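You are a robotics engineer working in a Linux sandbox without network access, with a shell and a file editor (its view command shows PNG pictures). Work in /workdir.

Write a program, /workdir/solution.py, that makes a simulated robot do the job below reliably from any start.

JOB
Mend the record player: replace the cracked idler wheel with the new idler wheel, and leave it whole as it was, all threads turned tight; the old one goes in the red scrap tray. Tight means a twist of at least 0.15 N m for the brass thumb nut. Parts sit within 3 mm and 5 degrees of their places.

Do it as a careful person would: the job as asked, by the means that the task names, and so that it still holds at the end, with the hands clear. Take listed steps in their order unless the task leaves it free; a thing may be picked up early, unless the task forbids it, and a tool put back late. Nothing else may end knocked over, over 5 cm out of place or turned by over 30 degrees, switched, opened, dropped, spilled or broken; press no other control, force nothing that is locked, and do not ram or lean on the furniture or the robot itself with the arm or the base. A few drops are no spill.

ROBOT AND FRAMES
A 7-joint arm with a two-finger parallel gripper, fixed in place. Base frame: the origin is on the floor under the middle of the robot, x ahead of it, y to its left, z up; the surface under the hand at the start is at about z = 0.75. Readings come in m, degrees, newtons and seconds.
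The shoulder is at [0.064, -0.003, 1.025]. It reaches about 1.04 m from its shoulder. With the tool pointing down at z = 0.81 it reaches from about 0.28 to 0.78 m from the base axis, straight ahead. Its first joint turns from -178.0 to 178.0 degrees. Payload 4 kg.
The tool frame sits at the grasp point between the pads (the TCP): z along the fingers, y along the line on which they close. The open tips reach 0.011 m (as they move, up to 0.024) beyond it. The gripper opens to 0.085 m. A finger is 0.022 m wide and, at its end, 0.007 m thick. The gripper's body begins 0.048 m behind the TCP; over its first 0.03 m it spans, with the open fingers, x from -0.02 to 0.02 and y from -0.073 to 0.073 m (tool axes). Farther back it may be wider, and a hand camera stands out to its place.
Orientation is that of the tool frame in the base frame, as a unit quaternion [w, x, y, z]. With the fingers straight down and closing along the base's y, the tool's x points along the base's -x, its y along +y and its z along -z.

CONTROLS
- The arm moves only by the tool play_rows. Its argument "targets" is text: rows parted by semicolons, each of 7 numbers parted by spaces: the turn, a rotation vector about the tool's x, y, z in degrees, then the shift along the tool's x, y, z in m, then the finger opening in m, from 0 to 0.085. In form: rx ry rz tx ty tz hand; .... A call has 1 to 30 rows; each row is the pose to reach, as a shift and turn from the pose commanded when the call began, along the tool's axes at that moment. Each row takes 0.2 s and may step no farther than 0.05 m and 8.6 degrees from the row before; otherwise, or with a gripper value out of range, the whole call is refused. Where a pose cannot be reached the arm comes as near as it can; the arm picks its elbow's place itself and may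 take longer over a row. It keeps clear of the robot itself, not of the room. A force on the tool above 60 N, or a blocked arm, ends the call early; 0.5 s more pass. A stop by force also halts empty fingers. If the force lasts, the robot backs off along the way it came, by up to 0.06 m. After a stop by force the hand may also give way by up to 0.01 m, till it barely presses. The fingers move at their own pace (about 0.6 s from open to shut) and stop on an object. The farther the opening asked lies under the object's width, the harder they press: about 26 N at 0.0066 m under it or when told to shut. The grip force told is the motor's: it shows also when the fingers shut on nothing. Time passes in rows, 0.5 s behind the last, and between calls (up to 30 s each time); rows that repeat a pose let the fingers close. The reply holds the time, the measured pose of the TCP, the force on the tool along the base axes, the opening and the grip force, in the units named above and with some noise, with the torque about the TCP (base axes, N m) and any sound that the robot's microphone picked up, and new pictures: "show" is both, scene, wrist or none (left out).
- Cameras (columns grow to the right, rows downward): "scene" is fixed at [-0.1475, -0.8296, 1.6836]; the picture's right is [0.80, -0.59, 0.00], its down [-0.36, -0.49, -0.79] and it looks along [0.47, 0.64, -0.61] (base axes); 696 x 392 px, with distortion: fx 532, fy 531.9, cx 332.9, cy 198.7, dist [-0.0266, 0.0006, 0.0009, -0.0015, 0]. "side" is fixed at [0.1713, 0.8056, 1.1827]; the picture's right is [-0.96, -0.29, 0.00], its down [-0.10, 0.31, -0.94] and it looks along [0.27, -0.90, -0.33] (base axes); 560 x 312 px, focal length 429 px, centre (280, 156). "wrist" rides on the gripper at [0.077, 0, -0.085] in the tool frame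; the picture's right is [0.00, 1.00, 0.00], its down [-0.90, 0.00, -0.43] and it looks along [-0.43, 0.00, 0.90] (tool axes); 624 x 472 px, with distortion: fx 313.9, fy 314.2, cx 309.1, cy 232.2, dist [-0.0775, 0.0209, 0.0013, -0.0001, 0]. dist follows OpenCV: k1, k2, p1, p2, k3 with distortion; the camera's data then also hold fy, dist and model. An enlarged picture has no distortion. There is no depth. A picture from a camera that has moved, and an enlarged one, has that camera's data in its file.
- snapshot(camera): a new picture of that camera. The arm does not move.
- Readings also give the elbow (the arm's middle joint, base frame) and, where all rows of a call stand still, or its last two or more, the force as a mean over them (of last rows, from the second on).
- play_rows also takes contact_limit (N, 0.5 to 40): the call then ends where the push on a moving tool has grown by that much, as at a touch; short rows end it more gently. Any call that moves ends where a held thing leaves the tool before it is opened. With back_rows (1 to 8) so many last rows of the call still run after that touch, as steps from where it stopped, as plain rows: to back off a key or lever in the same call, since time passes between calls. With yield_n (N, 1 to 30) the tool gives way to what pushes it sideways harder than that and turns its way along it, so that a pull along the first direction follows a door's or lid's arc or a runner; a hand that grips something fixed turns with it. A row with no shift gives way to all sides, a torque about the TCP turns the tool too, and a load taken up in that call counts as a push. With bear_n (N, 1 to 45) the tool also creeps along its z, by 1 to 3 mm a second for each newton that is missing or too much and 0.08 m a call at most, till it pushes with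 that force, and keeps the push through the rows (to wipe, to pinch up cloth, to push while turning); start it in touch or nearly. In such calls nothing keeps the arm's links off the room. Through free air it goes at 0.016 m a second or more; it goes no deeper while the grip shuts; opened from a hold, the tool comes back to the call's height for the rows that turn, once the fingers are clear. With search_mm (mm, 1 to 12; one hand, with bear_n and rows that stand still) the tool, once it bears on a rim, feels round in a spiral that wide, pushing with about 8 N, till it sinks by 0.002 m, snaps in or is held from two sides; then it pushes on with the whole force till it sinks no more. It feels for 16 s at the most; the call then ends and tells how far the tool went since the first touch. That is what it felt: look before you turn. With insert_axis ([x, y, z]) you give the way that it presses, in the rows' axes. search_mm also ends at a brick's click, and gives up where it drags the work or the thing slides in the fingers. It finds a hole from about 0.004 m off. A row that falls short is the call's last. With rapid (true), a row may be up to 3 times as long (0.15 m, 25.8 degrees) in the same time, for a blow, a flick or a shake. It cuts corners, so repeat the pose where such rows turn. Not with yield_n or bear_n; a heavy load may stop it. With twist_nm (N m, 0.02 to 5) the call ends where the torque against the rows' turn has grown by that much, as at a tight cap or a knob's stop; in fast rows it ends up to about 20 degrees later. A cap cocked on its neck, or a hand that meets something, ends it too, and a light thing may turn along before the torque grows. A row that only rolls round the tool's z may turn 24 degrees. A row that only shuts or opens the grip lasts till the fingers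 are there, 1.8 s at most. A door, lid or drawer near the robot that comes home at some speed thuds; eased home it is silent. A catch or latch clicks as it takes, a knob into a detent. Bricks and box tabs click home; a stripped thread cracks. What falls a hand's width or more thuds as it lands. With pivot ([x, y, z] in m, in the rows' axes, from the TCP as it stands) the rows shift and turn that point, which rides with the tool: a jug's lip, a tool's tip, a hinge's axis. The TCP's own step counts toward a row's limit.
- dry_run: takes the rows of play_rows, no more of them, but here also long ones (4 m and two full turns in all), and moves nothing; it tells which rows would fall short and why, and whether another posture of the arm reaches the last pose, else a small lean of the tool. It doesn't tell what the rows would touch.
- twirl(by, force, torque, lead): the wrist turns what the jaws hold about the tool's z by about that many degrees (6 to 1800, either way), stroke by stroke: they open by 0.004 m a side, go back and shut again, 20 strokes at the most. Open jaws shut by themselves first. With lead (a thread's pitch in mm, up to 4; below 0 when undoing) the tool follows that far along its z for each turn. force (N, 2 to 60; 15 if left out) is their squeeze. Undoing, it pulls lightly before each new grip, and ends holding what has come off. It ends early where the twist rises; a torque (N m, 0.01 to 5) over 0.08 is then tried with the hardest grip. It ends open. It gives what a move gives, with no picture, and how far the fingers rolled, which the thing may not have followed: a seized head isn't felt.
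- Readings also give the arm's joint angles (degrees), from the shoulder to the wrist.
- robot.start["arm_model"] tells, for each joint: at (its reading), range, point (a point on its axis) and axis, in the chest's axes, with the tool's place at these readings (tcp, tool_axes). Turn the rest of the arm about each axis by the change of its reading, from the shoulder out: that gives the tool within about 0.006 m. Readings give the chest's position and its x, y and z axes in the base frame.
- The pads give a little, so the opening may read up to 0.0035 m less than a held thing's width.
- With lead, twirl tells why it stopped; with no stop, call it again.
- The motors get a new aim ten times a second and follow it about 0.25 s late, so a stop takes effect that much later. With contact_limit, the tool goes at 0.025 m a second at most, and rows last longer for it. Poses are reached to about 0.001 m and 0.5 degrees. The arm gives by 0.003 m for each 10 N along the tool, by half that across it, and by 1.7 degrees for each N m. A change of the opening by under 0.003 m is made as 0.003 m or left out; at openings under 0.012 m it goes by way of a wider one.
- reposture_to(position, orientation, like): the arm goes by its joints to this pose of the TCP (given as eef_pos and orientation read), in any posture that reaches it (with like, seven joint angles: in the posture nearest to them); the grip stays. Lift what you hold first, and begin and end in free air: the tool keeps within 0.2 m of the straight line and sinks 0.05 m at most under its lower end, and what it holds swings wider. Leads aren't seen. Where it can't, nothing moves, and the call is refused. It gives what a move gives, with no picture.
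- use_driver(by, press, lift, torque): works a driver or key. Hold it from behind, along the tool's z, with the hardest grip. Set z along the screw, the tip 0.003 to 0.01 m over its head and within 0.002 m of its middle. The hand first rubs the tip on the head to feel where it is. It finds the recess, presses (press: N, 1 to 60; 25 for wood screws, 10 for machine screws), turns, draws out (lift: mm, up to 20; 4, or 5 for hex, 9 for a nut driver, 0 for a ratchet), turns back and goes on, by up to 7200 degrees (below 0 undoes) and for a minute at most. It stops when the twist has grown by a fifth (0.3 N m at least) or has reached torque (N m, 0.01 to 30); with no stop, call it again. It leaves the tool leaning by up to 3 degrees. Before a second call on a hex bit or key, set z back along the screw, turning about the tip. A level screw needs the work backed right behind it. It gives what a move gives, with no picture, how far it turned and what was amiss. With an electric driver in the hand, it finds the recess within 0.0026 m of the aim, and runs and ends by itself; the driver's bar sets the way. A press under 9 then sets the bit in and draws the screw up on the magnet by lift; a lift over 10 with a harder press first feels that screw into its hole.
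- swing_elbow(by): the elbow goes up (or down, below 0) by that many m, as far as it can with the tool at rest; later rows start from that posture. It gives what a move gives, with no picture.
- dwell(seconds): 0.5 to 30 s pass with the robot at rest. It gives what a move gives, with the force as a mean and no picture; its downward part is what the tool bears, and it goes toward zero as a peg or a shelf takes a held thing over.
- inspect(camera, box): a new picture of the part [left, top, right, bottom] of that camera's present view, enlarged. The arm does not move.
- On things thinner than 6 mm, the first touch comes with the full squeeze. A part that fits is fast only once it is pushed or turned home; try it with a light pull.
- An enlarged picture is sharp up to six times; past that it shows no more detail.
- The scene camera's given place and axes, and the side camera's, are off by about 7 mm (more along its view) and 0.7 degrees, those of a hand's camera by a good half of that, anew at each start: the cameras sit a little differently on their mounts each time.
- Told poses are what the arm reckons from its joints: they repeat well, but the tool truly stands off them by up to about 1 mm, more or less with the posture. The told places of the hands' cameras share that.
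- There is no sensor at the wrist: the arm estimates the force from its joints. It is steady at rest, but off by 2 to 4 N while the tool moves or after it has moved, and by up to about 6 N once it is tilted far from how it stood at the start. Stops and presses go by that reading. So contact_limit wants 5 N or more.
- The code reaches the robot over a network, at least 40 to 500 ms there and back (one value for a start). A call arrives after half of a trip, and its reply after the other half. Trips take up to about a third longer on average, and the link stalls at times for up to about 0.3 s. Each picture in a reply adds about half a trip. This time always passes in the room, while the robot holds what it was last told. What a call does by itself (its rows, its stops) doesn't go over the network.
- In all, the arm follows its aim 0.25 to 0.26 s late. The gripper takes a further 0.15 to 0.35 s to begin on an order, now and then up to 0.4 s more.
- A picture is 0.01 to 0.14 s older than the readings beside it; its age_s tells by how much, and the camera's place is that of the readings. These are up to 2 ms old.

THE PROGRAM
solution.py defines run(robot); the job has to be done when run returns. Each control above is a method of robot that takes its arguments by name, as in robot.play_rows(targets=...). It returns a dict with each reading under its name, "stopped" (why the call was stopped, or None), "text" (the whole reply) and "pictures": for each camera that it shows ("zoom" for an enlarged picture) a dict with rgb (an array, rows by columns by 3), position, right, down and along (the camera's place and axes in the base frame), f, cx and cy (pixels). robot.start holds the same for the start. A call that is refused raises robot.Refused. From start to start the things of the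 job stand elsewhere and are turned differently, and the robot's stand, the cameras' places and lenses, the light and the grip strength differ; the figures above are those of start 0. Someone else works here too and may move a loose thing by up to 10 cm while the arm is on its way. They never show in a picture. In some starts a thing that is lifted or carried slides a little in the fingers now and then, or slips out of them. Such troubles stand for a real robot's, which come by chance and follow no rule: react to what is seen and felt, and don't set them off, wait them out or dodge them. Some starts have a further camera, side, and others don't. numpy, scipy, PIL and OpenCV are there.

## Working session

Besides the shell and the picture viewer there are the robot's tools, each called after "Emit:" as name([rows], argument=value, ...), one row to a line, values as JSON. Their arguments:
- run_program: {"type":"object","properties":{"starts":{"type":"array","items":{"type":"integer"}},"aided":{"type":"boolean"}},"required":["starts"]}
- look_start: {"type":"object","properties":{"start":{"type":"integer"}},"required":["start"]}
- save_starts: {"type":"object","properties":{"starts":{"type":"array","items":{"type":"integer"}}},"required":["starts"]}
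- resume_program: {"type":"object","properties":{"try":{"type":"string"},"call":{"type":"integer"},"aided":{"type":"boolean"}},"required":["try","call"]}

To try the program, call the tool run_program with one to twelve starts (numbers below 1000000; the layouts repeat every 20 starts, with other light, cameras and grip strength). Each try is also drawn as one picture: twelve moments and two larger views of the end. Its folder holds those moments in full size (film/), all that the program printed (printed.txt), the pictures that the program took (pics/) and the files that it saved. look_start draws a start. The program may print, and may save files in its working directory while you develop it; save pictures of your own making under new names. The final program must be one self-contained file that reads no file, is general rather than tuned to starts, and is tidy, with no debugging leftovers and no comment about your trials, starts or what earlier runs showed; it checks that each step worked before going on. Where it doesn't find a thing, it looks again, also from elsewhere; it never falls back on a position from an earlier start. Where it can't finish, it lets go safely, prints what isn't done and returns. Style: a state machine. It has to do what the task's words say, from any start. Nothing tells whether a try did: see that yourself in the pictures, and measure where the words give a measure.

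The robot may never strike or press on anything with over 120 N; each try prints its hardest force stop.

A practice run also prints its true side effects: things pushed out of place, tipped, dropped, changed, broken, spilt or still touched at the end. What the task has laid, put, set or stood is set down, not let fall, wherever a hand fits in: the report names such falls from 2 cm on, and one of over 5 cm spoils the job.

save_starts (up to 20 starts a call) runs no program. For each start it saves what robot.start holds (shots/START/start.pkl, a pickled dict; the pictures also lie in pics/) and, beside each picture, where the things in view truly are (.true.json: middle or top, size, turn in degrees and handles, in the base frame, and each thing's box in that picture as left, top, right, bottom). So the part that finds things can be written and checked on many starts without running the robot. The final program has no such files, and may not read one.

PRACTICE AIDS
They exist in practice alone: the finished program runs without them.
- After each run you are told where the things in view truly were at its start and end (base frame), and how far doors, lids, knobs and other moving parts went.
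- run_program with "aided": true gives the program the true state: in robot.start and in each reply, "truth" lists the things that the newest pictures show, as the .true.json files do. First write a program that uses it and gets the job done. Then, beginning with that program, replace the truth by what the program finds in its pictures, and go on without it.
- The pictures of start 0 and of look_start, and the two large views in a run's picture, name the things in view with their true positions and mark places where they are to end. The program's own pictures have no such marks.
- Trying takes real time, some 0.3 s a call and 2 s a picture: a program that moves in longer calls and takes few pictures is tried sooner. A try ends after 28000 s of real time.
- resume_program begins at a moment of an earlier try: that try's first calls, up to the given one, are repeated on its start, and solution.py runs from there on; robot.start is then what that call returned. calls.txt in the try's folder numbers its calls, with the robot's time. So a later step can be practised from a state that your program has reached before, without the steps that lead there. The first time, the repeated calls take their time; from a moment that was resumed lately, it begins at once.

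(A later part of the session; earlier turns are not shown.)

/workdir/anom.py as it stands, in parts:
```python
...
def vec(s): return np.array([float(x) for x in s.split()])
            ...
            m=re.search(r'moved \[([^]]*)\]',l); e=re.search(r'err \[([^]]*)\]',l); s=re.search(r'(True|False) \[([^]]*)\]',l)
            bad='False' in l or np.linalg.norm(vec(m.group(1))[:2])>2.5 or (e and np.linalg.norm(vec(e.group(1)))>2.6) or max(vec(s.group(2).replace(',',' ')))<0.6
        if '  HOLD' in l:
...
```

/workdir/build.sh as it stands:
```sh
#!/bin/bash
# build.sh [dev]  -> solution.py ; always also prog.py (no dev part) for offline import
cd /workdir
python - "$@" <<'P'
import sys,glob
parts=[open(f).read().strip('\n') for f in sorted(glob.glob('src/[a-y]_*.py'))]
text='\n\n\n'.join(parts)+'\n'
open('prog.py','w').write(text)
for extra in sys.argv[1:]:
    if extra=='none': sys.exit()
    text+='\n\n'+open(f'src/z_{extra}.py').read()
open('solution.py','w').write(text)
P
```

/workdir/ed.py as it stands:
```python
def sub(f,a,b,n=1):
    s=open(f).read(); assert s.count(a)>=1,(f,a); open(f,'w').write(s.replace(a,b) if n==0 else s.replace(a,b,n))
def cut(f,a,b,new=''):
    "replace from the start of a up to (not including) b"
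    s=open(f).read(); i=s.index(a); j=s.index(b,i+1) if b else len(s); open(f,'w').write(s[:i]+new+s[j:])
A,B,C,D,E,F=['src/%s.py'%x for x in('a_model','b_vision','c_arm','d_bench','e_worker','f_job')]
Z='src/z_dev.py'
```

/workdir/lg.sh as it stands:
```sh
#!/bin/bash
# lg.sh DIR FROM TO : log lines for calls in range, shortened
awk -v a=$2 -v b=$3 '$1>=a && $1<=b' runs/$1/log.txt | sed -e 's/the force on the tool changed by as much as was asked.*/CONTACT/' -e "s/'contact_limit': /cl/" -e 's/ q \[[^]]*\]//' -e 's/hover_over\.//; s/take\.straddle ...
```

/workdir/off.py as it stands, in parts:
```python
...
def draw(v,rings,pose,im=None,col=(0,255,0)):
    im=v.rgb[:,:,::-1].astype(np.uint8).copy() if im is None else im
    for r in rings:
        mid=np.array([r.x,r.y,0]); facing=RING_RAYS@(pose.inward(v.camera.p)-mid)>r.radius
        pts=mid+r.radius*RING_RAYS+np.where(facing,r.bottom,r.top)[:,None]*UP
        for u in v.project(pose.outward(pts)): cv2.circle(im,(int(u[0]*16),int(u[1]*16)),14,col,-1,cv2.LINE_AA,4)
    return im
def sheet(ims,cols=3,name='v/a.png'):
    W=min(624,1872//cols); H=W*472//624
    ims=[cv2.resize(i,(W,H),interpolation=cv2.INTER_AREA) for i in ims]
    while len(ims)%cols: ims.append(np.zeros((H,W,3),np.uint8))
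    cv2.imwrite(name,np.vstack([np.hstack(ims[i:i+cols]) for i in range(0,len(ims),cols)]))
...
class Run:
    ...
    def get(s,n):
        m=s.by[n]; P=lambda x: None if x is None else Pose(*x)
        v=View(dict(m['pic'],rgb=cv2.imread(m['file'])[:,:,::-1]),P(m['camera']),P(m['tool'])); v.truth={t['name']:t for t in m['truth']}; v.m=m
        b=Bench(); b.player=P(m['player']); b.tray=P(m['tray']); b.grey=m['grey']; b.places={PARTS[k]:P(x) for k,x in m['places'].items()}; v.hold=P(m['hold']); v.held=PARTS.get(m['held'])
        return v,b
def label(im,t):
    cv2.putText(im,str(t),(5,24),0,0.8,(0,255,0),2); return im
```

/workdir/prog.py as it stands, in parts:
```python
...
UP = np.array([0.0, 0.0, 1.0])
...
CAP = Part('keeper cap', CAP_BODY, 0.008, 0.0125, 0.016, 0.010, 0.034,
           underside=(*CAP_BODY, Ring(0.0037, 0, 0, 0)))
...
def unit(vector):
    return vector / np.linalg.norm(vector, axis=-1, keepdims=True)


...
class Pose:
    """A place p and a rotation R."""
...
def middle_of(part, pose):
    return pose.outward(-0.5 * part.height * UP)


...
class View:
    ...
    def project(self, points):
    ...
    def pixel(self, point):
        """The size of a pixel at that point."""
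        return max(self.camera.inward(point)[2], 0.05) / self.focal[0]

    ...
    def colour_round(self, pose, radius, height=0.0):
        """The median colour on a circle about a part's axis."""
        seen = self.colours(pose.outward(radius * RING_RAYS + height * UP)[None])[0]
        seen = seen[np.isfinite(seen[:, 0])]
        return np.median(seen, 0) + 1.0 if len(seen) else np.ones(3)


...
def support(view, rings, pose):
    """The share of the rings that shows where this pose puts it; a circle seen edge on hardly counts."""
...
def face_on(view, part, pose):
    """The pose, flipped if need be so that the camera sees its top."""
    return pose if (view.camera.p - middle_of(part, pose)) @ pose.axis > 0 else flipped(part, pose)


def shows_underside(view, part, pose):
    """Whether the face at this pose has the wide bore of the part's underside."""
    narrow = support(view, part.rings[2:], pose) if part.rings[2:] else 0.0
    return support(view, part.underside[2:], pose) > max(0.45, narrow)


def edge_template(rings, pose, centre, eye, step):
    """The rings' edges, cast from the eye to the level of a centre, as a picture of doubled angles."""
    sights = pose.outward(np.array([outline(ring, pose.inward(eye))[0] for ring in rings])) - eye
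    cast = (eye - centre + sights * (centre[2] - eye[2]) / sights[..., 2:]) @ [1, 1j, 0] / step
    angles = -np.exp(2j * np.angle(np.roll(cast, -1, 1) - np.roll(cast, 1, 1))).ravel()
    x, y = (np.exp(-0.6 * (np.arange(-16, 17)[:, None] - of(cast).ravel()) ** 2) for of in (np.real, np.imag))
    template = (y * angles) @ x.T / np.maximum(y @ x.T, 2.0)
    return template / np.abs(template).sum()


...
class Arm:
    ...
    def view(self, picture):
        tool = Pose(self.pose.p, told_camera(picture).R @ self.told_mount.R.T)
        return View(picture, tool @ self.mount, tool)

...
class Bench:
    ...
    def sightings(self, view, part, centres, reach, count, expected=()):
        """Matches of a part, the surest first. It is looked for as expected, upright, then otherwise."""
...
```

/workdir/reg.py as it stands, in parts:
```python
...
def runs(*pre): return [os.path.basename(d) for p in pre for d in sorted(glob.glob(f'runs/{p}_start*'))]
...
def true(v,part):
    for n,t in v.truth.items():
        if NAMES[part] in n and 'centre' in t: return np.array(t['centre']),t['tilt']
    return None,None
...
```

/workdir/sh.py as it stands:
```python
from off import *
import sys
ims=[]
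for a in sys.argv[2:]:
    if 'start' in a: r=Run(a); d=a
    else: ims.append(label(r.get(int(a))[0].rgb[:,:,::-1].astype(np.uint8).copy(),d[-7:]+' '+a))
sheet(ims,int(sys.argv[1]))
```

View /workdir/v/a.png

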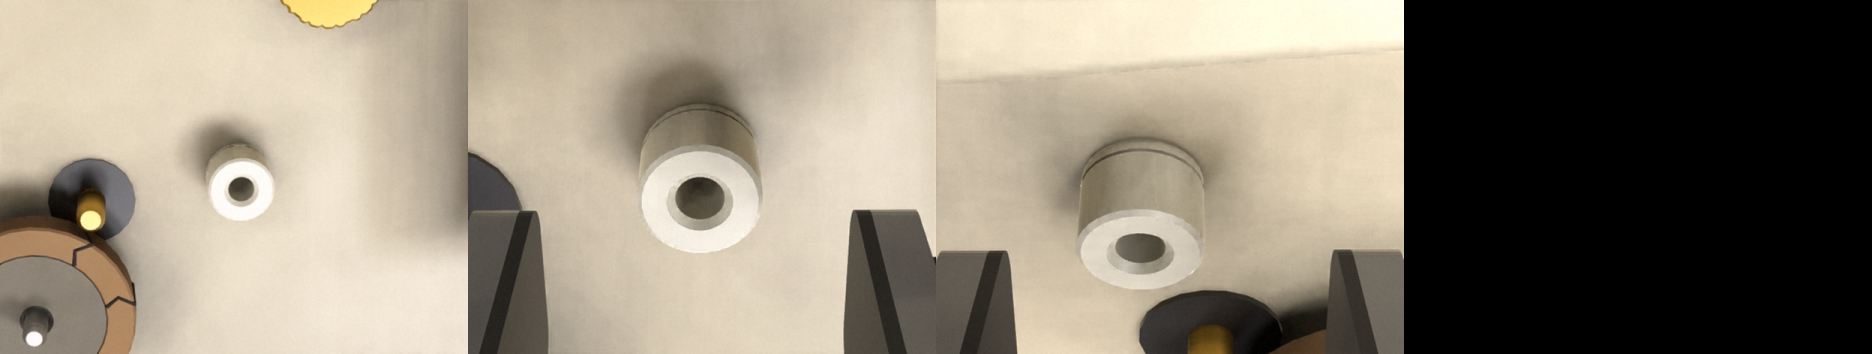

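```bash
cd /workdir; cat > u3.py <<'E'
from reg import *
rows=collections.defaultdict(list); ims=[]
for d in runs('014','016','017','018'):
    r=Run(d)
    for m in r.meta:
        if not m['tag'].endswith('zoom') or m['held']: continue
        v,b=r.get(m['n']); part=CAP
        c,tilt=true(v,part)
        if c is None or b.player is None: continue
        if np.abs(v.project(c)-[312,236]).max()>150 or v.pixel(c)>0.0003: continue
        mt=next(b.sightings(v,part,[c+0.006*UP],0.01,8,[Pose(c+0.006*UP)]),None)
        if mt is None or np.linalg.norm(middle_of(part,mt.pose)-c)>0.005: continue
        p=face_on(v,part,mt.pose)
        i,o=(v.colour_round(p,s*0.0037).mean() for s in (0.5,1.5))
        op=unit(v.camera.p-p.p)@p.axis
        if tilt<10: rows[0].append(i/o)
        else:
            print(len(ims),d,m['n'],tilt,round(mt.pose.tilt),'open %.2f ratio %.2f sup %.2f'%(op,i/o,support(v,part.underside[2:],p))); ims.append(label(draw(v,part.underside[2:],p),len(ims)))
print(np.percentile(rows[0],[0,5,50,95,100]))
sheet(ims[:36],6)
E
python u3.py
```

```text
0 016_start13 171 87 91 open 0.00 ratio 1.00 sup 0.22
1 016_start13 174 87 90 open 0.13 ratio 1.11 sup 0.49
2 016_start13 177 87 87 open 0.23 ratio 0.96 sup 0.54
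3 016_start13 180 87 89 open 0.46 ratio 1.01 sup 0.14
4 016_start13 184 87 0 open 0.87 ratio 0.93 sup 0.18
5 016_start14 304 88 100 open 0.00 ratio 1.00 sup 0.19
6 016_start14 307 88 90 open 0.30 ratio 1.05 sup 0.07
7 016_start14 310 88 86 open 0.04 ratio 0.62 sup 0.71
8 016_start14 313 88 91 open 0.43 ratio 1.01 sup 0.17
9 016_start14 317 88 21 open 0.64 ratio 1.06 sup 0.08
10 016_start15 229 87 87 open 0.05 ratio 1.02 sup 0.82
11 016_start15 232 87 87 open 0.02 ratio 0.91 sup 0.71
12 016_start15 235 87 87 open 0.37 ratio 1.18 sup 0.83
13 016_start15 238 87 88 open 0.32 ratio 1.02 sup 0.03
14 016_start15 242 87 88 open 0.26 ratio 1.10 sup 0.86
15 016_start19 159 23 21 open 0.93 ratio 1.00 sup 0.01
16 016_start19 162 23 21 open 0.87 ratio 1.00 sup 0.19
17 016_start19 165 23 17 open 0.71 ratio 1.01 sup 0.14
18 016_start19 168 23 26 open 0.99 ratio 0.88 sup 0.32
19 016_start19 172 23 25 open 0.55 ratio 0.91 sup 0.28
20 016_start19 178 23 21 open 0.91 ratio 1.00 sup 0.04
21 016_start19 181 23 21 open 0.88 ratio 1.00 sup 0.08
22 016_start19 195 87 86 open 0.19 ratio 0.98 sup 0.06
23 016_start19 198 87 88 open 0.28 ratio 0.97 sup 0.11
24 016_start19 201 87 79 open -0.00 ratio 0.89 sup 0.08
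25 016_start19 204 87 89 open 0.48 ratio 1.00 sup 0.24
26 016_start19 208 87 88 open 0.44 ratio 0.83 sup 0.72
27 017_start12 153 87 88 open 0.21 ratio 0.99 sup 0.03
28 017_start12 156 87 0 open 0.77 ratio 1.05 sup 0.14
29 017_start12 163 87 0 open 0.77 ratio 1.08 sup 0.17
30 017_start12 170 87 0 open 0.77 ratio 1.12 sup 0.14
31 017_start12 177 87 0 open 0.77 ratio 1.06 sup 0.12
32 017_start12 184 87 0 open 0.76 ratio 1.08 sup 0.19
33 017_start12 191 87 0 open 0.77 ratio 1.13 sup 0.17
34 017_start12 198 87 0 open 0.77 ratio 1.10 sup 0.17
35 017_start12 205 87 0 open 0.77 ratio 1.11 sup 0.19
36 017_start12 212 87 0 open 0.77 ratio 1.08 sup 0.14
37 017_start14 158 87 0 open 0.77 ratio 1.09 sup 0.25
38 017_start17 151 89 92 open 0.04 ratio 1.01 sup 0.31
39 017_start17 154 89 0 open 0.77 ratio 1.07 sup 0.18
40 017_start18 137 89 92 open 0.02 ratio 1.09 sup 0.67
41 017_start18 140 89 0 open 0.77 ratio 1.08 sup 0.35
42 017_start19 226 87 87 open 0.12 ratio 1.02 sup 0.47
43 017_start19 229 87 0 open 0.68 ratio 1.00 sup 0.40
44 017_start3 166 87 88 open 0.23 ratio 0.99 sup 0.00
45 017_start3 169 87 0 open 0.74 ratio 1.08 sup 0.21
46 017_start5 136 87 88 open 0.20 ratio 0.99 sup 0.03
47 017_start5 139 87 0 open 0.75 ratio 1.04 sup 0.19
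48 018_start0 155 87 87 open 0.01 ratio 1.00 sup 0.50
49 018_start0 158 87 0 open 0.76 ratio 1.14 sup 0.28
50 018_start1 122 87 92 open 0.07 ratio 1.00 sup 0.03
51 018_start1 123 87 93 open 0.06 ratio 0.99 sup 0.12
52 018_start1 131 87 0 open 0.74 ratio 1.10 sup 0.17
53 018_start12 157 87 87 open 0.13 ratio 1.02 sup 0.46
54 018_start12 160 87 0 open 0.78 ratio 0.88 sup 0.15
55 018_start16 163 90 0 open 0.77 ratio 1.01 sup 0.19
56 018_start17 153 87 92 open 0.04 ratio 0.99 sup 0.31
57 018_start17 156 87 0 open 0.74 ratio 1.09 sup 0.10
58 018_start19 154 87 92 open 0.01 ratio 1.00 sup 0.24
59 018_start19 157 87 0 open 0.74 ratio 1.08 sup 0.38
60 018_start4 132 87 88 open 0.19 ratio 1.00 sup 0.00
61 018_start4 135 87 0 open 0.74 ratio 1.06 sup 0.26
62 018_start8 140 180 0 open 0.93 ratio 0.32 sup 0.35
63 018_start8 146 180 180 open 0.61 ratio 0.42 sup 0.61
64 018_start8 162 87 89 open 0.53 ratio 0.99 sup 0.24
[0.91070122 0.97335839 1.00244236 1.02123563 1.02998173]
```

View /workdir/v/a.png

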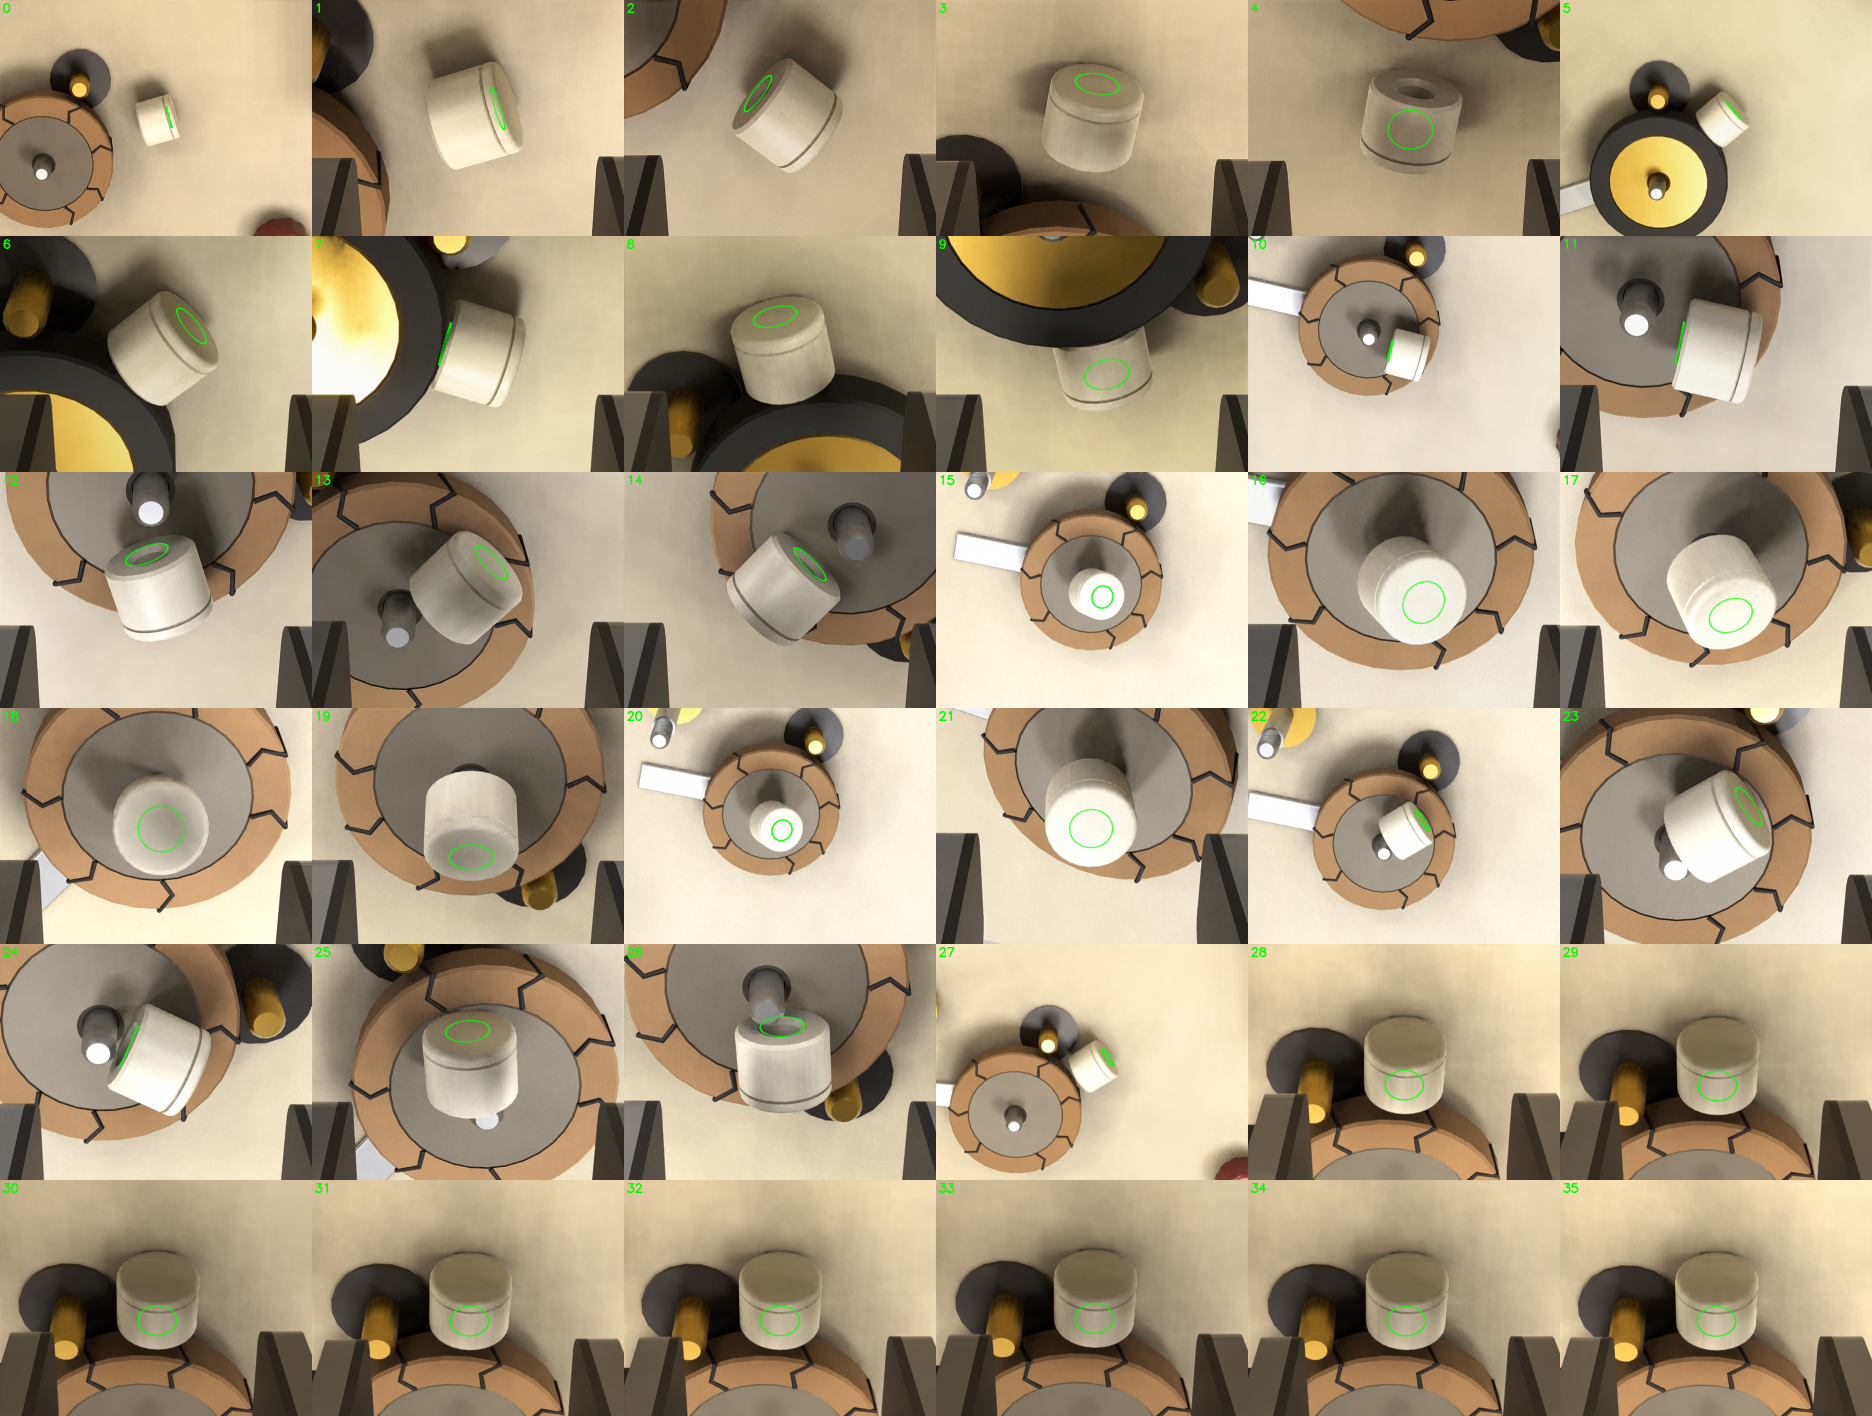

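```bash
cd /workdir; cp -r src src_v3; python - <<'E'
from ed import *
cut(B,'def shows_underside','def edge_template','''def shows_underside(view, part, pose):
    """Whether the face at this pose has the wide bore of the part's underside."""
    bore = part.underside[2]
    wide = support(view, [bore], pose)
    if part.rings[2:]:
        return wide > max(0.45, support(view, part.rings[2:], pose))
    inside, outside = (view.colour_round(pose, share * bore.radius).mean() for share in (0.5, 1.5))
    return wide > 0.65 or inside < 0.7 * outside


''')
s=open('anom.py').read()
s=s.replace("""max(vec(s.group(2).replace(',',' ')))<0.6""","""max([float(x) for x in re.findall(r'\\((\\d\\.\\d+),',s.group(2))]+[0])<0.7""")
open('anom.py','w').write(s)
E
./build.sh dev; python q4.py 014 | tail
```

```text
014_start4 82 platter NONE 33   LOOK platter True [0.93, 0.93, 0.07, 0.08] moved [0.1 -0.5 -0.3] tilt 33.4 pin None | err [-8.7 6.2 -3.7] tilt 33
014_start5 122 new idler wheel 0.98 [-1.0, -1.8, -0.9] 0 0    LOOK new idler wheel True [0.99, 0.99, 0.15] moved [0.5 -0.7 -0.2] tilt 0.1 pin None | err [-1.0 -1.9 -1.0] tilt 0
thumb nut 118 support [0.81 0.85 0.89] mean [-0.22 -0.22 -0.56  0.    0.02] sd [0.61 0.46 0.35 0.   0.  ]
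platter 50 support [0.83 0.89 0.91] mean [ 0.06 -0.14 -0.38  0.09  0.01] sd [0.52 0.58 0.29 0.05 0.  ]
keeper cap 51 support [0.68 0.74 0.89] mean [-0.01 -0.42 -0.32  0.    0.04] sd [0.5  0.53 0.29 0.   0.09]
cracked idler wheel 24 support [0.84 0.85 0.89] mean [-0.16 -0.33 -0.47  0.63  0.01] sd [0.62 0.58 0.38 0.62 0.  ]
new idler wheel 23 support [0.96 0.97 0.99] mean [-0.06 -0.23 -0.59  0.12  0.01] sd [0.42 0.63 0.4  0.07 0.  ]
```

Emit:
run_program(starts=[12,13,14,15,16,17,18,19,27,41,63,86], aided=true)

```text
start 12: the program ran to its end; ended at 683 s after 217 calls; force stops 0; side effects: none; picture: runs/019_start12/film.png
truly, at the start (base frame, m): portable record player middle [0.426, 0.007, 0.815], turned -86.0 degrees; new idler wheel middle [0.582, 0.258, 0.771], turned -177.0 degrees; record platter middle [0.428, 0.052, 0.846], turned -86.0 degrees; brass thumb nut middle [0.428, 0.052, 0.873], turned -86.0 degrees; red scrap tray top [0.564, -0.295, 0.754], turned -77.0 degrees
truly, at the end (base frame, m): portable record player middle [0.426, 0.007, 0.815], turned -86.0 degrees; new idler wheel middle [0.388, 0.014, 0.83], turned 160.0 degrees; record platter middle [0.428, 0.052, 0.846], turned -87.0 degrees; brass thumb nut middle [0.428, 0.052, 0.873], turned 172.0 degrees; cracked idler wheel middle [0.564, -0.295, 0.758], turned -119.0 degrees; red scrap tray top [0.564, -0.295, 0.754], turned -77.0 degrees; record player leaflet middle [0.76, -0.01, 0.883], turned -90.0 degrees; spares board middle [0.582, 0.258, 0.762], turned -87.0 degrees
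The record player is mended.
calls 217 sim 683 real 1035

start 13: the program ran to its end; ended at 670 s after 233 calls; force stops 0; side effects: none; picture: runs/019_start13/film.png
truly, at the start (base frame, m): portable record player middle [0.41, 0.006, 0.815], turned -88.0 degrees; new idler wheel middle [0.585, 0.258, 0.771], turned -176.0 degrees; record platter middle [0.414, 0.051, 0.846], turned -88.0 degrees; brass thumb nut middle [0.414, 0.051, 0.873], turned -88.0 degrees; red scrap tray top [0.588, -0.316, 0.754], turned -83.0 degrees; red scrap tray middle [0.588, -0.316, 0.764], turned -83.0 degrees; record player leaflet middle [0.768, -0.015, 0.883], turned -87.0 degrees
truly, at the end (base frame, m): portable record player middle [0.41, 0.006, 0.815], turned -88.0 degrees; new idler wheel middle [0.373, 0.015, 0.83], turned 160.0 degrees; record platter middle [0.414, 0.051, 0.846], turned -94.0 degrees; brass thumb nut middle [0.414, 0.051, 0.873], turned 178.0 degrees; cracked idler wheel middle [0.59, -0.315, 0.758], turned -127.0 degrees; red scrap tray top [0.588, -0.316, 0.754], turned -83.0 degrees; spares board middle [0.586, 0.258, 0.762], turned -86.0 degrees; record player leaflet middle [0.768, -0.015, 0.883], turned -87.0 degrees
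[73] Could not take off the platter: the platter left the fingers
The record player is mended.
calls 233 sim 670 real 1029

start 14: the program ran to its end; ended at 645 s after 221 calls; force stops 0; side effects: none; picture: runs/019_start14/film.png
truly, at the start (base frame, m): portable record player middle [0.383, -0.105, 0.815], turned -84.0 degrees; new idler wheel middle [0.632, 0.198, 0.771], turned -162.0 degrees; record platter middle [0.383, -0.06, 0.846], turned -84.0 degrees; brass thumb nut middle [0.383, -0.06, 0.873], turned -84.0 degrees; red scrap tray top [0.564, -0.358, 0.754], turned -79.0 degrees; red scrap tray middle [0.564, -0.358, 0.764], turned -79.0 degrees
truly, at the end (base frame, m): portable record player middle [0.382, -0.104, 0.815], turned -84.0 degrees; new idler wheel middle [0.345, -0.098, 0.83], turned 160.0 degrees; record platter middle [0.383, -0.059, 0.846], turned -85.0 degrees; brass thumb nut middle [0.383, -0.059, 0.873], turned -176.0 degrees; cracked idler wheel middle [0.565, -0.357, 0.758], turned -93.0 degrees; red scrap tray top [0.564, -0.358, 0.754], turned -79.0 degrees; record player leaflet middle [0.768, -0.106, 0.883], turned -92.0 degrees
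The record player is mended.
calls 221 sim 645 real 972

start 15: the program ran to its end; ended at 699 s after 235 calls; force stops 0; side effects: none; picture: runs/019_start15/film.png
truly, at the start (base frame, m): portable record player middle [0.355, 0.397, 0.815], turned -38.0 degrees; new idler wheel middle [0.389, 0.658, 0.771], turned -135.0 degrees; record platter middle [0.322, 0.429, 0.846], turned -38.0 degrees; brass thumb nut middle [0.322, 0.429, 0.873], turned -38.0 degrees; red scrap tray top [0.749, 0.229, 0.754], turned -72.0 degrees
truly, at the end (base frame, m): portable record player middle [0.355, 0.397, 0.815], turned -38.0 degrees; new idler wheel middle [0.324, 0.374, 0.83], turned 82.0 degrees; record platter middle [0.323, 0.429, 0.846], turned -40.0 degrees; brass thumb nut middle [0.323, 0.429, 0.873], turned 168.0 degrees; cracked idler wheel middle [0.749, 0.229, 0.758], turned -74.0 degrees; red scrap tray top [0.749, 0.229, 0.754], turned -72.0 degrees; spares board middle [0.389, 0.657, 0.762], turned -45.0 degrees
[126] Could not fit the new wheel: the new idler wheel left the fingers
The record player is mended.
calls 235 sim 699 real 995

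start 16: the program ran to its end; ended at 719 s after 235 calls; force stops 0; side effects: none; picture: runs/019_start16/film.png
truly, at the start (base frame, m): portable record player middle [0.423, 0.385, 0.815], turned -47.0 degrees; new idler wheel middle [0.344, 0.695, 0.771], turned -130.0 degrees; record platter middle [0.396, 0.421, 0.846], turned -47.0 degrees; brass thumb nut middle [0.396, 0.421, 0.873], turned -47.0 degrees; red scrap tray top [0.709, 0.298, 0.754], turned -75.0 degrees
truly, at the end (base frame, m): portable record player middle [0.422, 0.385, 0.815], turned -47.0 degrees; new idler wheel middle [0.389, 0.367, 0.83], turned -149.0 degrees; record platter middle [0.396, 0.422, 0.846], turned -48.0 degrees; brass thumb nut middle [0.396, 0.421, 0.873], turned 136.0 degrees; cracked idler wheel middle [0.708, 0.298, 0.758], turned -31.0 degrees; red scrap tray top [0.709, 0.298, 0.754], turned -75.0 degrees; record player leaflet middle [0.653, 0.639, 0.883], turned -46.0 degrees; spares board middle [0.344, 0.695, 0.762], turned -40.0 degrees
[110] Could not put the cracked wheel in the scrap tray: the cracked idler wheel left the fingers
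The record player is mended.
calls 235 sim 719 real 1069

start 17: the program ran to its end; ended at 729 s after 218 calls; force stops 0; side effects: none; picture: runs/019_start17/film.png
truly, at the start (base frame, m): portable record player middle [0.377, -0.025, 0.815], turned -86.0 degrees; new idler wheel middle [0.586, 0.249, 0.771], turned 175.0 degrees; record platter middle [0.379, 0.021, 0.846], turned -86.0 degrees; brass thumb nut middle [0.379, 0.021, 0.873], turned -86.0 degrees; red scrap tray top [0.564, -0.315, 0.754], turned -69.0 degrees; red scrap tray middle [0.564, -0.315, 0.764], turned -69.0 degrees
truly, at the end (base frame, m): portable record player middle [0.377, -0.024, 0.815], turned -86.0 degrees; new idler wheel middle [0.339, -0.017, 0.83], turned 144.0 degrees; record platter middle [0.379, 0.021, 0.846], turned -87.0 degrees; brass thumb nut middle [0.379, 0.021, 0.873], turned -170.0 degrees; cracked idler wheel middle [0.563, -0.315, 0.758], turned -115.0 degrees; red scrap tray top [0.564, -0.315, 0.754], turned -69.0 degrees; spares board middle [0.586, 0.249, 0.762], turned -95.0 degrees; record player leaflet middle [0.76, -0.01, 0.883], turned -90.0 degrees
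The record player is mended.
calls 218 sim 729 real 1038

start 18: the program ran to its end; ended at 732 s after 218 calls; force stops 0; side effects: none; picture: runs/019_start18/film.png
truly, at the start (base frame, m): portable record player middle [0.424, 0.298, 0.815], turned -48.0 degrees; new idler wheel middle [0.35, 0.543, 0.771], turned -134.0 degrees; record platter middle [0.397, 0.335, 0.846], turned -48.0 degrees; brass thumb nut middle [0.397, 0.335, 0.873], turned -48.0 degrees; red scrap tray top [0.699, 0.167, 0.754], turned -48.0 degrees; spares board middle [0.35, 0.543, 0.762], turned -44.0 degrees
truly, at the end (base frame, m): portable record player middle [0.424, 0.298, 0.815], turned -48.0 degrees; new idler wheel middle [0.39, 0.28, 0.83], turned -156.0 degrees; record platter middle [0.397, 0.335, 0.846], turned -48.0 degrees; brass thumb nut middle [0.397, 0.335, 0.873], turned 157.0 degrees; cracked idler wheel middle [0.699, 0.167, 0.758], turned -73.0 degrees; red scrap tray top [0.7, 0.167, 0.754], turned -48.0 degrees; record player leaflet middle [0.644, 0.499, 0.883], turned -45.0 degrees; spares board middle [0.349, 0.543, 0.762], turned -44.0 degrees
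The record player is mended.
calls 218 sim 732 real 1078

start 19: the program ran to its end; ended at 694 s after 222 calls; force stops 0; side effects: none; picture: runs/019_start19/film.png
truly, at the start (base frame, m): portable record player middle [0.339, 0.404, 0.815], turned -35.0 degrees; new idler wheel middle [0.227, 0.668, 0.771], turned -125.0 degrees; record platter middle [0.305, 0.434, 0.846], turned -35.0 degrees; brass thumb nut middle [0.305, 0.434, 0.873], turned -35.0 degrees; red scrap tray top [0.593, 0.27, 0.754], turned -46.0 degrees
truly, at the end (base frame, m): portable record player middle [0.339, 0.404, 0.815], turned -35.0 degrees; new idler wheel middle [0.311, 0.379, 0.83], turned -145.0 degrees; record platter middle [0.306, 0.434, 0.846], turned -36.0 degrees; brass thumb nut middle [0.305, 0.434, 0.873], turned 164.0 degrees; cracked idler wheel middle [0.595, 0.272, 0.758], turned -65.0 degrees; red scrap tray top [0.593, 0.27, 0.754], turned -46.0 degrees; record player leaflet middle [0.529, 0.623, 0.883], turned -43.0 degrees; spares board middle [0.227, 0.668, 0.762], turned -35.0 degrees
The record player is mended.
calls 222 sim 694 real 1029

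start 27: the program ran to its end; ended at 651 s after 221 calls; force stops 0; side effects: none; picture: runs/019_start27/film.png
truly, at the start (base frame, m): portable record player middle [0.328, 0.304, 0.815], turned -39.0 degrees; new idler wheel middle [0.283, 0.622, 0.771], turned -135.0 degrees; record platter middle [0.296, 0.336, 0.846], turned -39.0 degrees; brass thumb nut middle [0.296, 0.336, 0.873], turned -39.0 degrees; red scrap tray top [0.641, 0.197, 0.754], turned -41.0 degrees; red scrap tray middle [0.641, 0.197, 0.764], turned -41.0 degrees
truly, at the end (base frame, m): portable record player middle [0.328, 0.304, 0.815], turned -39.0 degrees; new idler wheel middle [0.297, 0.282, 0.83], turned -156.0 degrees; record platter middle [0.296, 0.336, 0.846], turned -39.0 degrees; brass thumb nut middle [0.296, 0.336, 0.873], turned -159.0 degrees; cracked idler wheel middle [0.641, 0.197, 0.758], turned -71.0 degrees; red scrap tray top [0.641, 0.197, 0.754], turned -41.0 degrees; spares board middle [0.283, 0.622, 0.762], turned -45.0 degrees; record player leaflet middle [0.56, 0.598, 0.883], turned -48.0 degrees
The record player is mended.
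calls 221 sim 651 real 993

start 41: the program ran to its end; ended at 583 s after 252 calls; force stops 0; side effects: none; picture: runs/019_start41/film.png
truly, at the start (base frame, m): portable record player middle [0.388, -0.086, 0.815], turned -96.0 degrees; new idler wheel middle [0.583, 0.24, 0.771], turned 173.0 degrees; record platter middle [0.398, -0.042, 0.846], turned -96.0 degrees; brass thumb nut middle [0.398, -0.042, 0.873], turned -96.0 degrees; red scrap tray top [0.59, -0.27, 0.754], turned -90.0 degrees; record player leaflet middle [0.76, -0.01, 0.883], turned -90.0 degrees; red scrap tray middle [0.59, -0.27, 0.764], turned -90.0 degrees
truly, at the end (base frame, m): portable record player middle [0.387, -0.086, 0.815], turned -96.0 degrees; new idler wheel middle [0.352, -0.072, 0.83], turned 138.0 degrees; record platter middle [0.405, 0.205, 0.771], turned -58.0 degrees; white keeper cap middle [0.35, -0.13, 0.826], turned -42.0 degrees; brass thumb nut middle [0.422, -0.153, 0.826], turned -42.0 degrees; cracked idler wheel middle [0.59, -0.271, 0.758], turned -109.0 degrees; red scrap tray top [0.59, -0.27, 0.754], turned -90.0 degrees; red scrap tray middle [0.59, -0.27, 0.764], turned -90.0 degrees
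[150] Could not fit the new wheel: the new idler wheel does not sit in its place
[170] Could not fit the new wheel: the new idler wheel does not sit in its place
[190] Could not fit the new wheel: the new idler wheel does not sit in its place
[210] Could not fit the new wheel: the new idler wheel does not sit in its place
[230] Could not fit the new wheel: the new idler wheel does not sit in its place
[250] Could not fit the new wheel: the new idler wheel does not sit in its place
Not done: fit the new wheel; press the keeper cap on; put the platter back; put the thumb nut on the spindle; turn the thumb nut tight
calls 252 sim 583 real 870

start 63: the program ran to its end; ended at 667 s after 222 calls; force stops 0; side effects: none; picture: runs/019_start63/film.png
truly, at the start (base frame, m): portable record player middle [0.377, 0.442, 0.815], turned -41.0 degrees; new idler wheel middle [0.286, 0.717, 0.771], turned -134.0 degrees; record platter middle [0.347, 0.476, 0.846], turned -41.0 degrees; brass thumb nut middle [0.347, 0.476, 0.873], turned -41.0 degrees; red scrap tray top [0.618, 0.296, 0.754], turned -52.0 degrees; spares board middle [0.286, 0.717, 0.762], turned -44.0 degrees
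truly, at the end (base frame, m): portable record player middle [0.377, 0.442, 0.815], turned -41.0 degrees; new idler wheel middle [0.345, 0.421, 0.83], turned -150.0 degrees; record platter middle [0.347, 0.476, 0.846], turned -42.0 degrees; brass thumb nut middle [0.347, 0.476, 0.873], turned 131.0 degrees; cracked idler wheel middle [0.619, 0.296, 0.758], turned -70.0 degrees; red scrap tray top [0.618, 0.296, 0.754], turned -52.0 degrees; record player leaflet middle [0.597, 0.625, 0.883], turned -47.0 degrees; spares board middle [0.286, 0.717, 0.762], turned -44.0 degrees
The record player is mended.
calls 222 sim 667 real 964

start 86: the program ran to its end; ended at 650 s after 221 calls; force stops 0; side effects: none; picture: runs/019_start86/film.png
truly, at the start (base frame, m): portable record player middle [0.368, 0.339, 0.815], turned -45.0 degrees; new idler wheel middle [0.302, 0.674, 0.771], turned -130.0 degrees; record platter middle [0.34, 0.374, 0.846], turned -45.0 degrees; brass thumb nut middle [0.34, 0.374, 0.873], turned -45.0 degrees; red scrap tray top [0.682, 0.254, 0.754], turned -34.0 degrees
truly, at the end (base frame, m): portable record player middle [0.368, 0.339, 0.815], turned -45.0 degrees; new idler wheel middle [0.335, 0.32, 0.83], turned -152.0 degrees; record platter middle [0.34, 0.375, 0.846], turned -51.0 degrees; brass thumb nut middle [0.34, 0.374, 0.873], turned 165.0 degrees; cracked idler wheel middle [0.682, 0.254, 0.758], turned -73.0 degrees; red scrap tray top [0.682, 0.254, 0.754], turned -34.0 degrees; record player leaflet middle [0.599, 0.62, 0.883], turned -45.0 degrees; spares board middle [0.302, 0.674, 0.762], turned -40.0 degrees
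The record player is mended.
calls 221 sim 650 real 1047
```

```bash
cd /workdir; python anom.py 019 200; ./lg.sh 019_start41 128 152 200; grep -m1 "  player" runs/019_start41/log.txt; python sh.py 3 019_start41 150 170 190
```

```text
== 019_start12
== 019_start13
 73 292.6 SETBACK the platter left the fingers
 79 297.8 PICK platter True [(0.95, 0)] [413.7 51.0 845.9] 0 | true [414.0 51.0 846.0] 0
188 452.7 LOOK thumb nut True [(0.91, 0)] moved [2.8 1.7 -0.0] tilt 0.0 pin None | err [-1.0 -0.4 -0.3] tilt 0
== 019_start14
173 426.2 LOOK thumb nut False [(0.86, 0)] | err [-4.1 -2.5 -0.4] tilt 0
== 019_start15
110 351.8 HOLD cracked idler wheel slid(tool) [-0.1 -0.2 0.6] tilt 0.6 | err(tool) [0.9 -1.5 1.6] tilt 1
126 383.4 SETBACK the new idler wheel left the fingers
132 389.3 PICK new idler wheel True [(1.0, 0)] [346.9 468.0 823.1] 0 | true [347.0 468.0 824.0] 0
171 448.0 LOOK platter False [(0.6, 0)] | err [-13.5 -77.3 -0.2] tilt 0
== 019_start16
110 360.8 SETBACK the cracked idler wheel left the fingers
116 367.3 PICK cracked idler wheel True [(0.96, 37)] [407.8 358.6 838.1] 37 | true [408.0 360.0 839.0] 38
== 019_start17
== 019_start18
== 019_start19
== 019_start27
== 019_start41
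 87 319.8 LOOK keeper cap False [(0.89, 0)] | err [-4.4 6.8 -0.3] tilt 0
105 344.4 TRACK [0.0 0.1 0.0] yaw -101.98 support 0.53
106 344.4 LOOK cracked idler wheel False [(0.91, 2)] | err [-3.5 5.3 -0.0] tilt 0
118 363.1 HOLD cracked idler wheel slid(tool) [0.0 0.3 0.6] tilt 5.9 | err(tool) [-0.4 -0.1 0.9] tilt 5
146 417.2 press.play 6 {'bear_n': 9, 'search_mm': 4} [347.5 -70.3 848.5] stopped in row 6: it sank and bears again, or is held from two sides; the commanded pose is now the measured one ['the tool wen
150 421.2 SETBACK the new idler wheel does not sit in its place
166 449.0 press.play 6 {'bear_n': 9, 'search_mm': 4} [347.4 -70.8 847.7] stopped in row 6: it sank and bears again, or is held from two sides; the commanded pose is now the measured one ['the tool wen
170 452.9 SETBACK the new idler wheel does not sit in its place
180 465.6 TRACK [0.1 0.2 0.0] yaw -102.79 support 0.52
186 480.6 press.play 6 {'bear_n': 9, 'search_mm': 4} [348.5 -71.3 848.7] stopped in row 6: it sank and bears again, or is held from two sides; the commanded pose is now the measured one ['the tool wen
190 484.4 SETBACK the new idler wheel does not sit in its place
206 512.0 press.play 6 {'bear_n': 9, 'search_mm': 4} [348.0 -71.0 848.5] stopped in row 6: it sank and bears again, or is held from two sides; the commanded pose is now the measured one ['the tool wen
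210 515.9 SETBACK the new idler wheel does not sit in its place
220 529.0 TRACK [-0.4 0.2 0.0] yaw -101.06 support 0.51
...
== 019_start63
136 390.7 press.play 6 {'bear_n': 9, 'search_mm': 4} [343.4 418.1 847.9] stopped in row 6: it sank and bears again, or is held from two sides; the commanded pose is now the measured one ['the tool wen
== 019_start86
128  378.5 search_tray.lookouts.look_down_on.move 4  [618.2 -284.5 1068.5] F [1.2, -0.5, 0.3] g 0.0853 0.2  
129  378.5 STATE FIT_NEW_WHEEL
130  384.7 slide_on.str.travel 22  [579.8 239.7 1068.6] F [-0.7, -2.5, 0.1] g 0.0664 0.1  
131  387.5 slide_on.str.travel.move 10  [580.7 239.9 815.9] F [1.3, -1.1, -0.2] g 0.0664 0.0  
132  387.5   LOOK new idler wheel True [(0.98, 0)] moved [-0.0 -0.1 -0.0] tilt 0.0 pin None | err [-0.3 0.4 -0.3] tilt 0
133  389.4 slide_on.str.move 2  [580.3 239.3 816.2] F [1.0, -1.1, -0.3] g 0.0664 0.0  
134  391.2 slide_on.str.feel 2 {cl6.0} [579.9 238.9 789.4] F [1.0, -1.3, 1.7] g 0.0664 0.1  
135  393.1 slide_on.take.close_on.set_opening.play 1  [579.5 238.8 789.8] F [0.5, -1.2, -0.1] g 0.0491 35.6  
136  394.5 slide_on.take.lift 1 {cl30} [579.7 238.4 801.9] F [0.7, -1.3, 0.4] g 0.0491 35.6  
137  399.7 slide_on.bring_over.travel 22  [415.1 25.7 871.2] F [1.2, -0.3, -0.8] g 0.0491 35.3  
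138  402.9 slide_on.bring_over.travel 12  [344.3 -65.6 878.7] F [0.8, 0.3, 1.5] g 0.0491 35.7  
139  404.1 slide_on.bring_over.travel.move 2  [345.5 -65.6 878.6] F [0.1, 0.4, 1.7] g 0.0491 35.5  
140  404.1   TRACK [-0.0 -0.2 0.0] yaw -102.52 support 0.56
141  404.1   HOLD new idler wheel slid(tool) [-0.1 0.3 0.1] tilt 1.4 | err(tool) [-0.6 -0.5 1.5] tilt 1
142  406.6 slide_on.bring_over.move 2  [344.1 -66.2 880.3] F [0.3, -0.9, 0.0] g 0.0491 35.4  
143  408.3 slide_on.feel 2 {cl6.0} [344.7 -66.3 867.1] F [-0.5, -0.7, 0.7] g 0.0491 35.5 stopped in row 2: CONTACT
144  409.3 slide_on.feel 1  [344.7 -66.3 867.0] F [-0.9, -1.0, 2.8] g 0.0491 35.4  
145  410.3 slide_on.feel 1  [344.7 -66.3 867.1] F [-0.6, -0.9, 0.7] g 0.0491 35.0  
146  417.2 slide_on.press.play 6 {'bear_n': 9, 'search_mm': 4} [347.5 -70.3 848.5] F [0.8, 0.1, 0.2] g 0.0491 35.7 stopped in row 6: it sank and bears again, or is held from two sides; the commanded p
147  418.5 slide_on.feel 1 {cl6.0} [347.5 -70.4 848.6] F [1.3, -0.3, 0.1] g 0.0491 35.4 stopped in row 1: CONTACT
148  420.0 leave_seated.let_go.set_opening.play 1  [347.5 -70.4 848.6] F [1.3, -0.1, -0.4] g 0.0664 0.2  
149  421.2 leave_seated.let_go 2  [347.3 -70.8 875.1] F [0.0, 0.0, -0.2] g 0.0664 0.0  
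150  421.2   LOOK new idler wheel True [(0.99, 0)] moved [0.0 -0.5 0.3] tilt 0.1 pin None | err [-0.6 -0.0 -0.1] tilt 0
150  421.2 SETBACK the new idler wheel does not sit in its place
151  423.1 attempt.recover.rise_to.move 3  [347.6 -70.3 904.4] F [0.2, -0.4, -1.0] g 0.0664 0.0  
151  423.1 STATE FIT_NEW_WHEEL
152  424.4 slide_on.str.travel.move 2  [348.5 -71.8 874.3] F [0.1, 0.5, 0.1] g 0.0664 0.1  
 20   35.6   player [397.7 -41.0 819.7] -96.00000000000001 mount [6.4 3.7 10.0]
```

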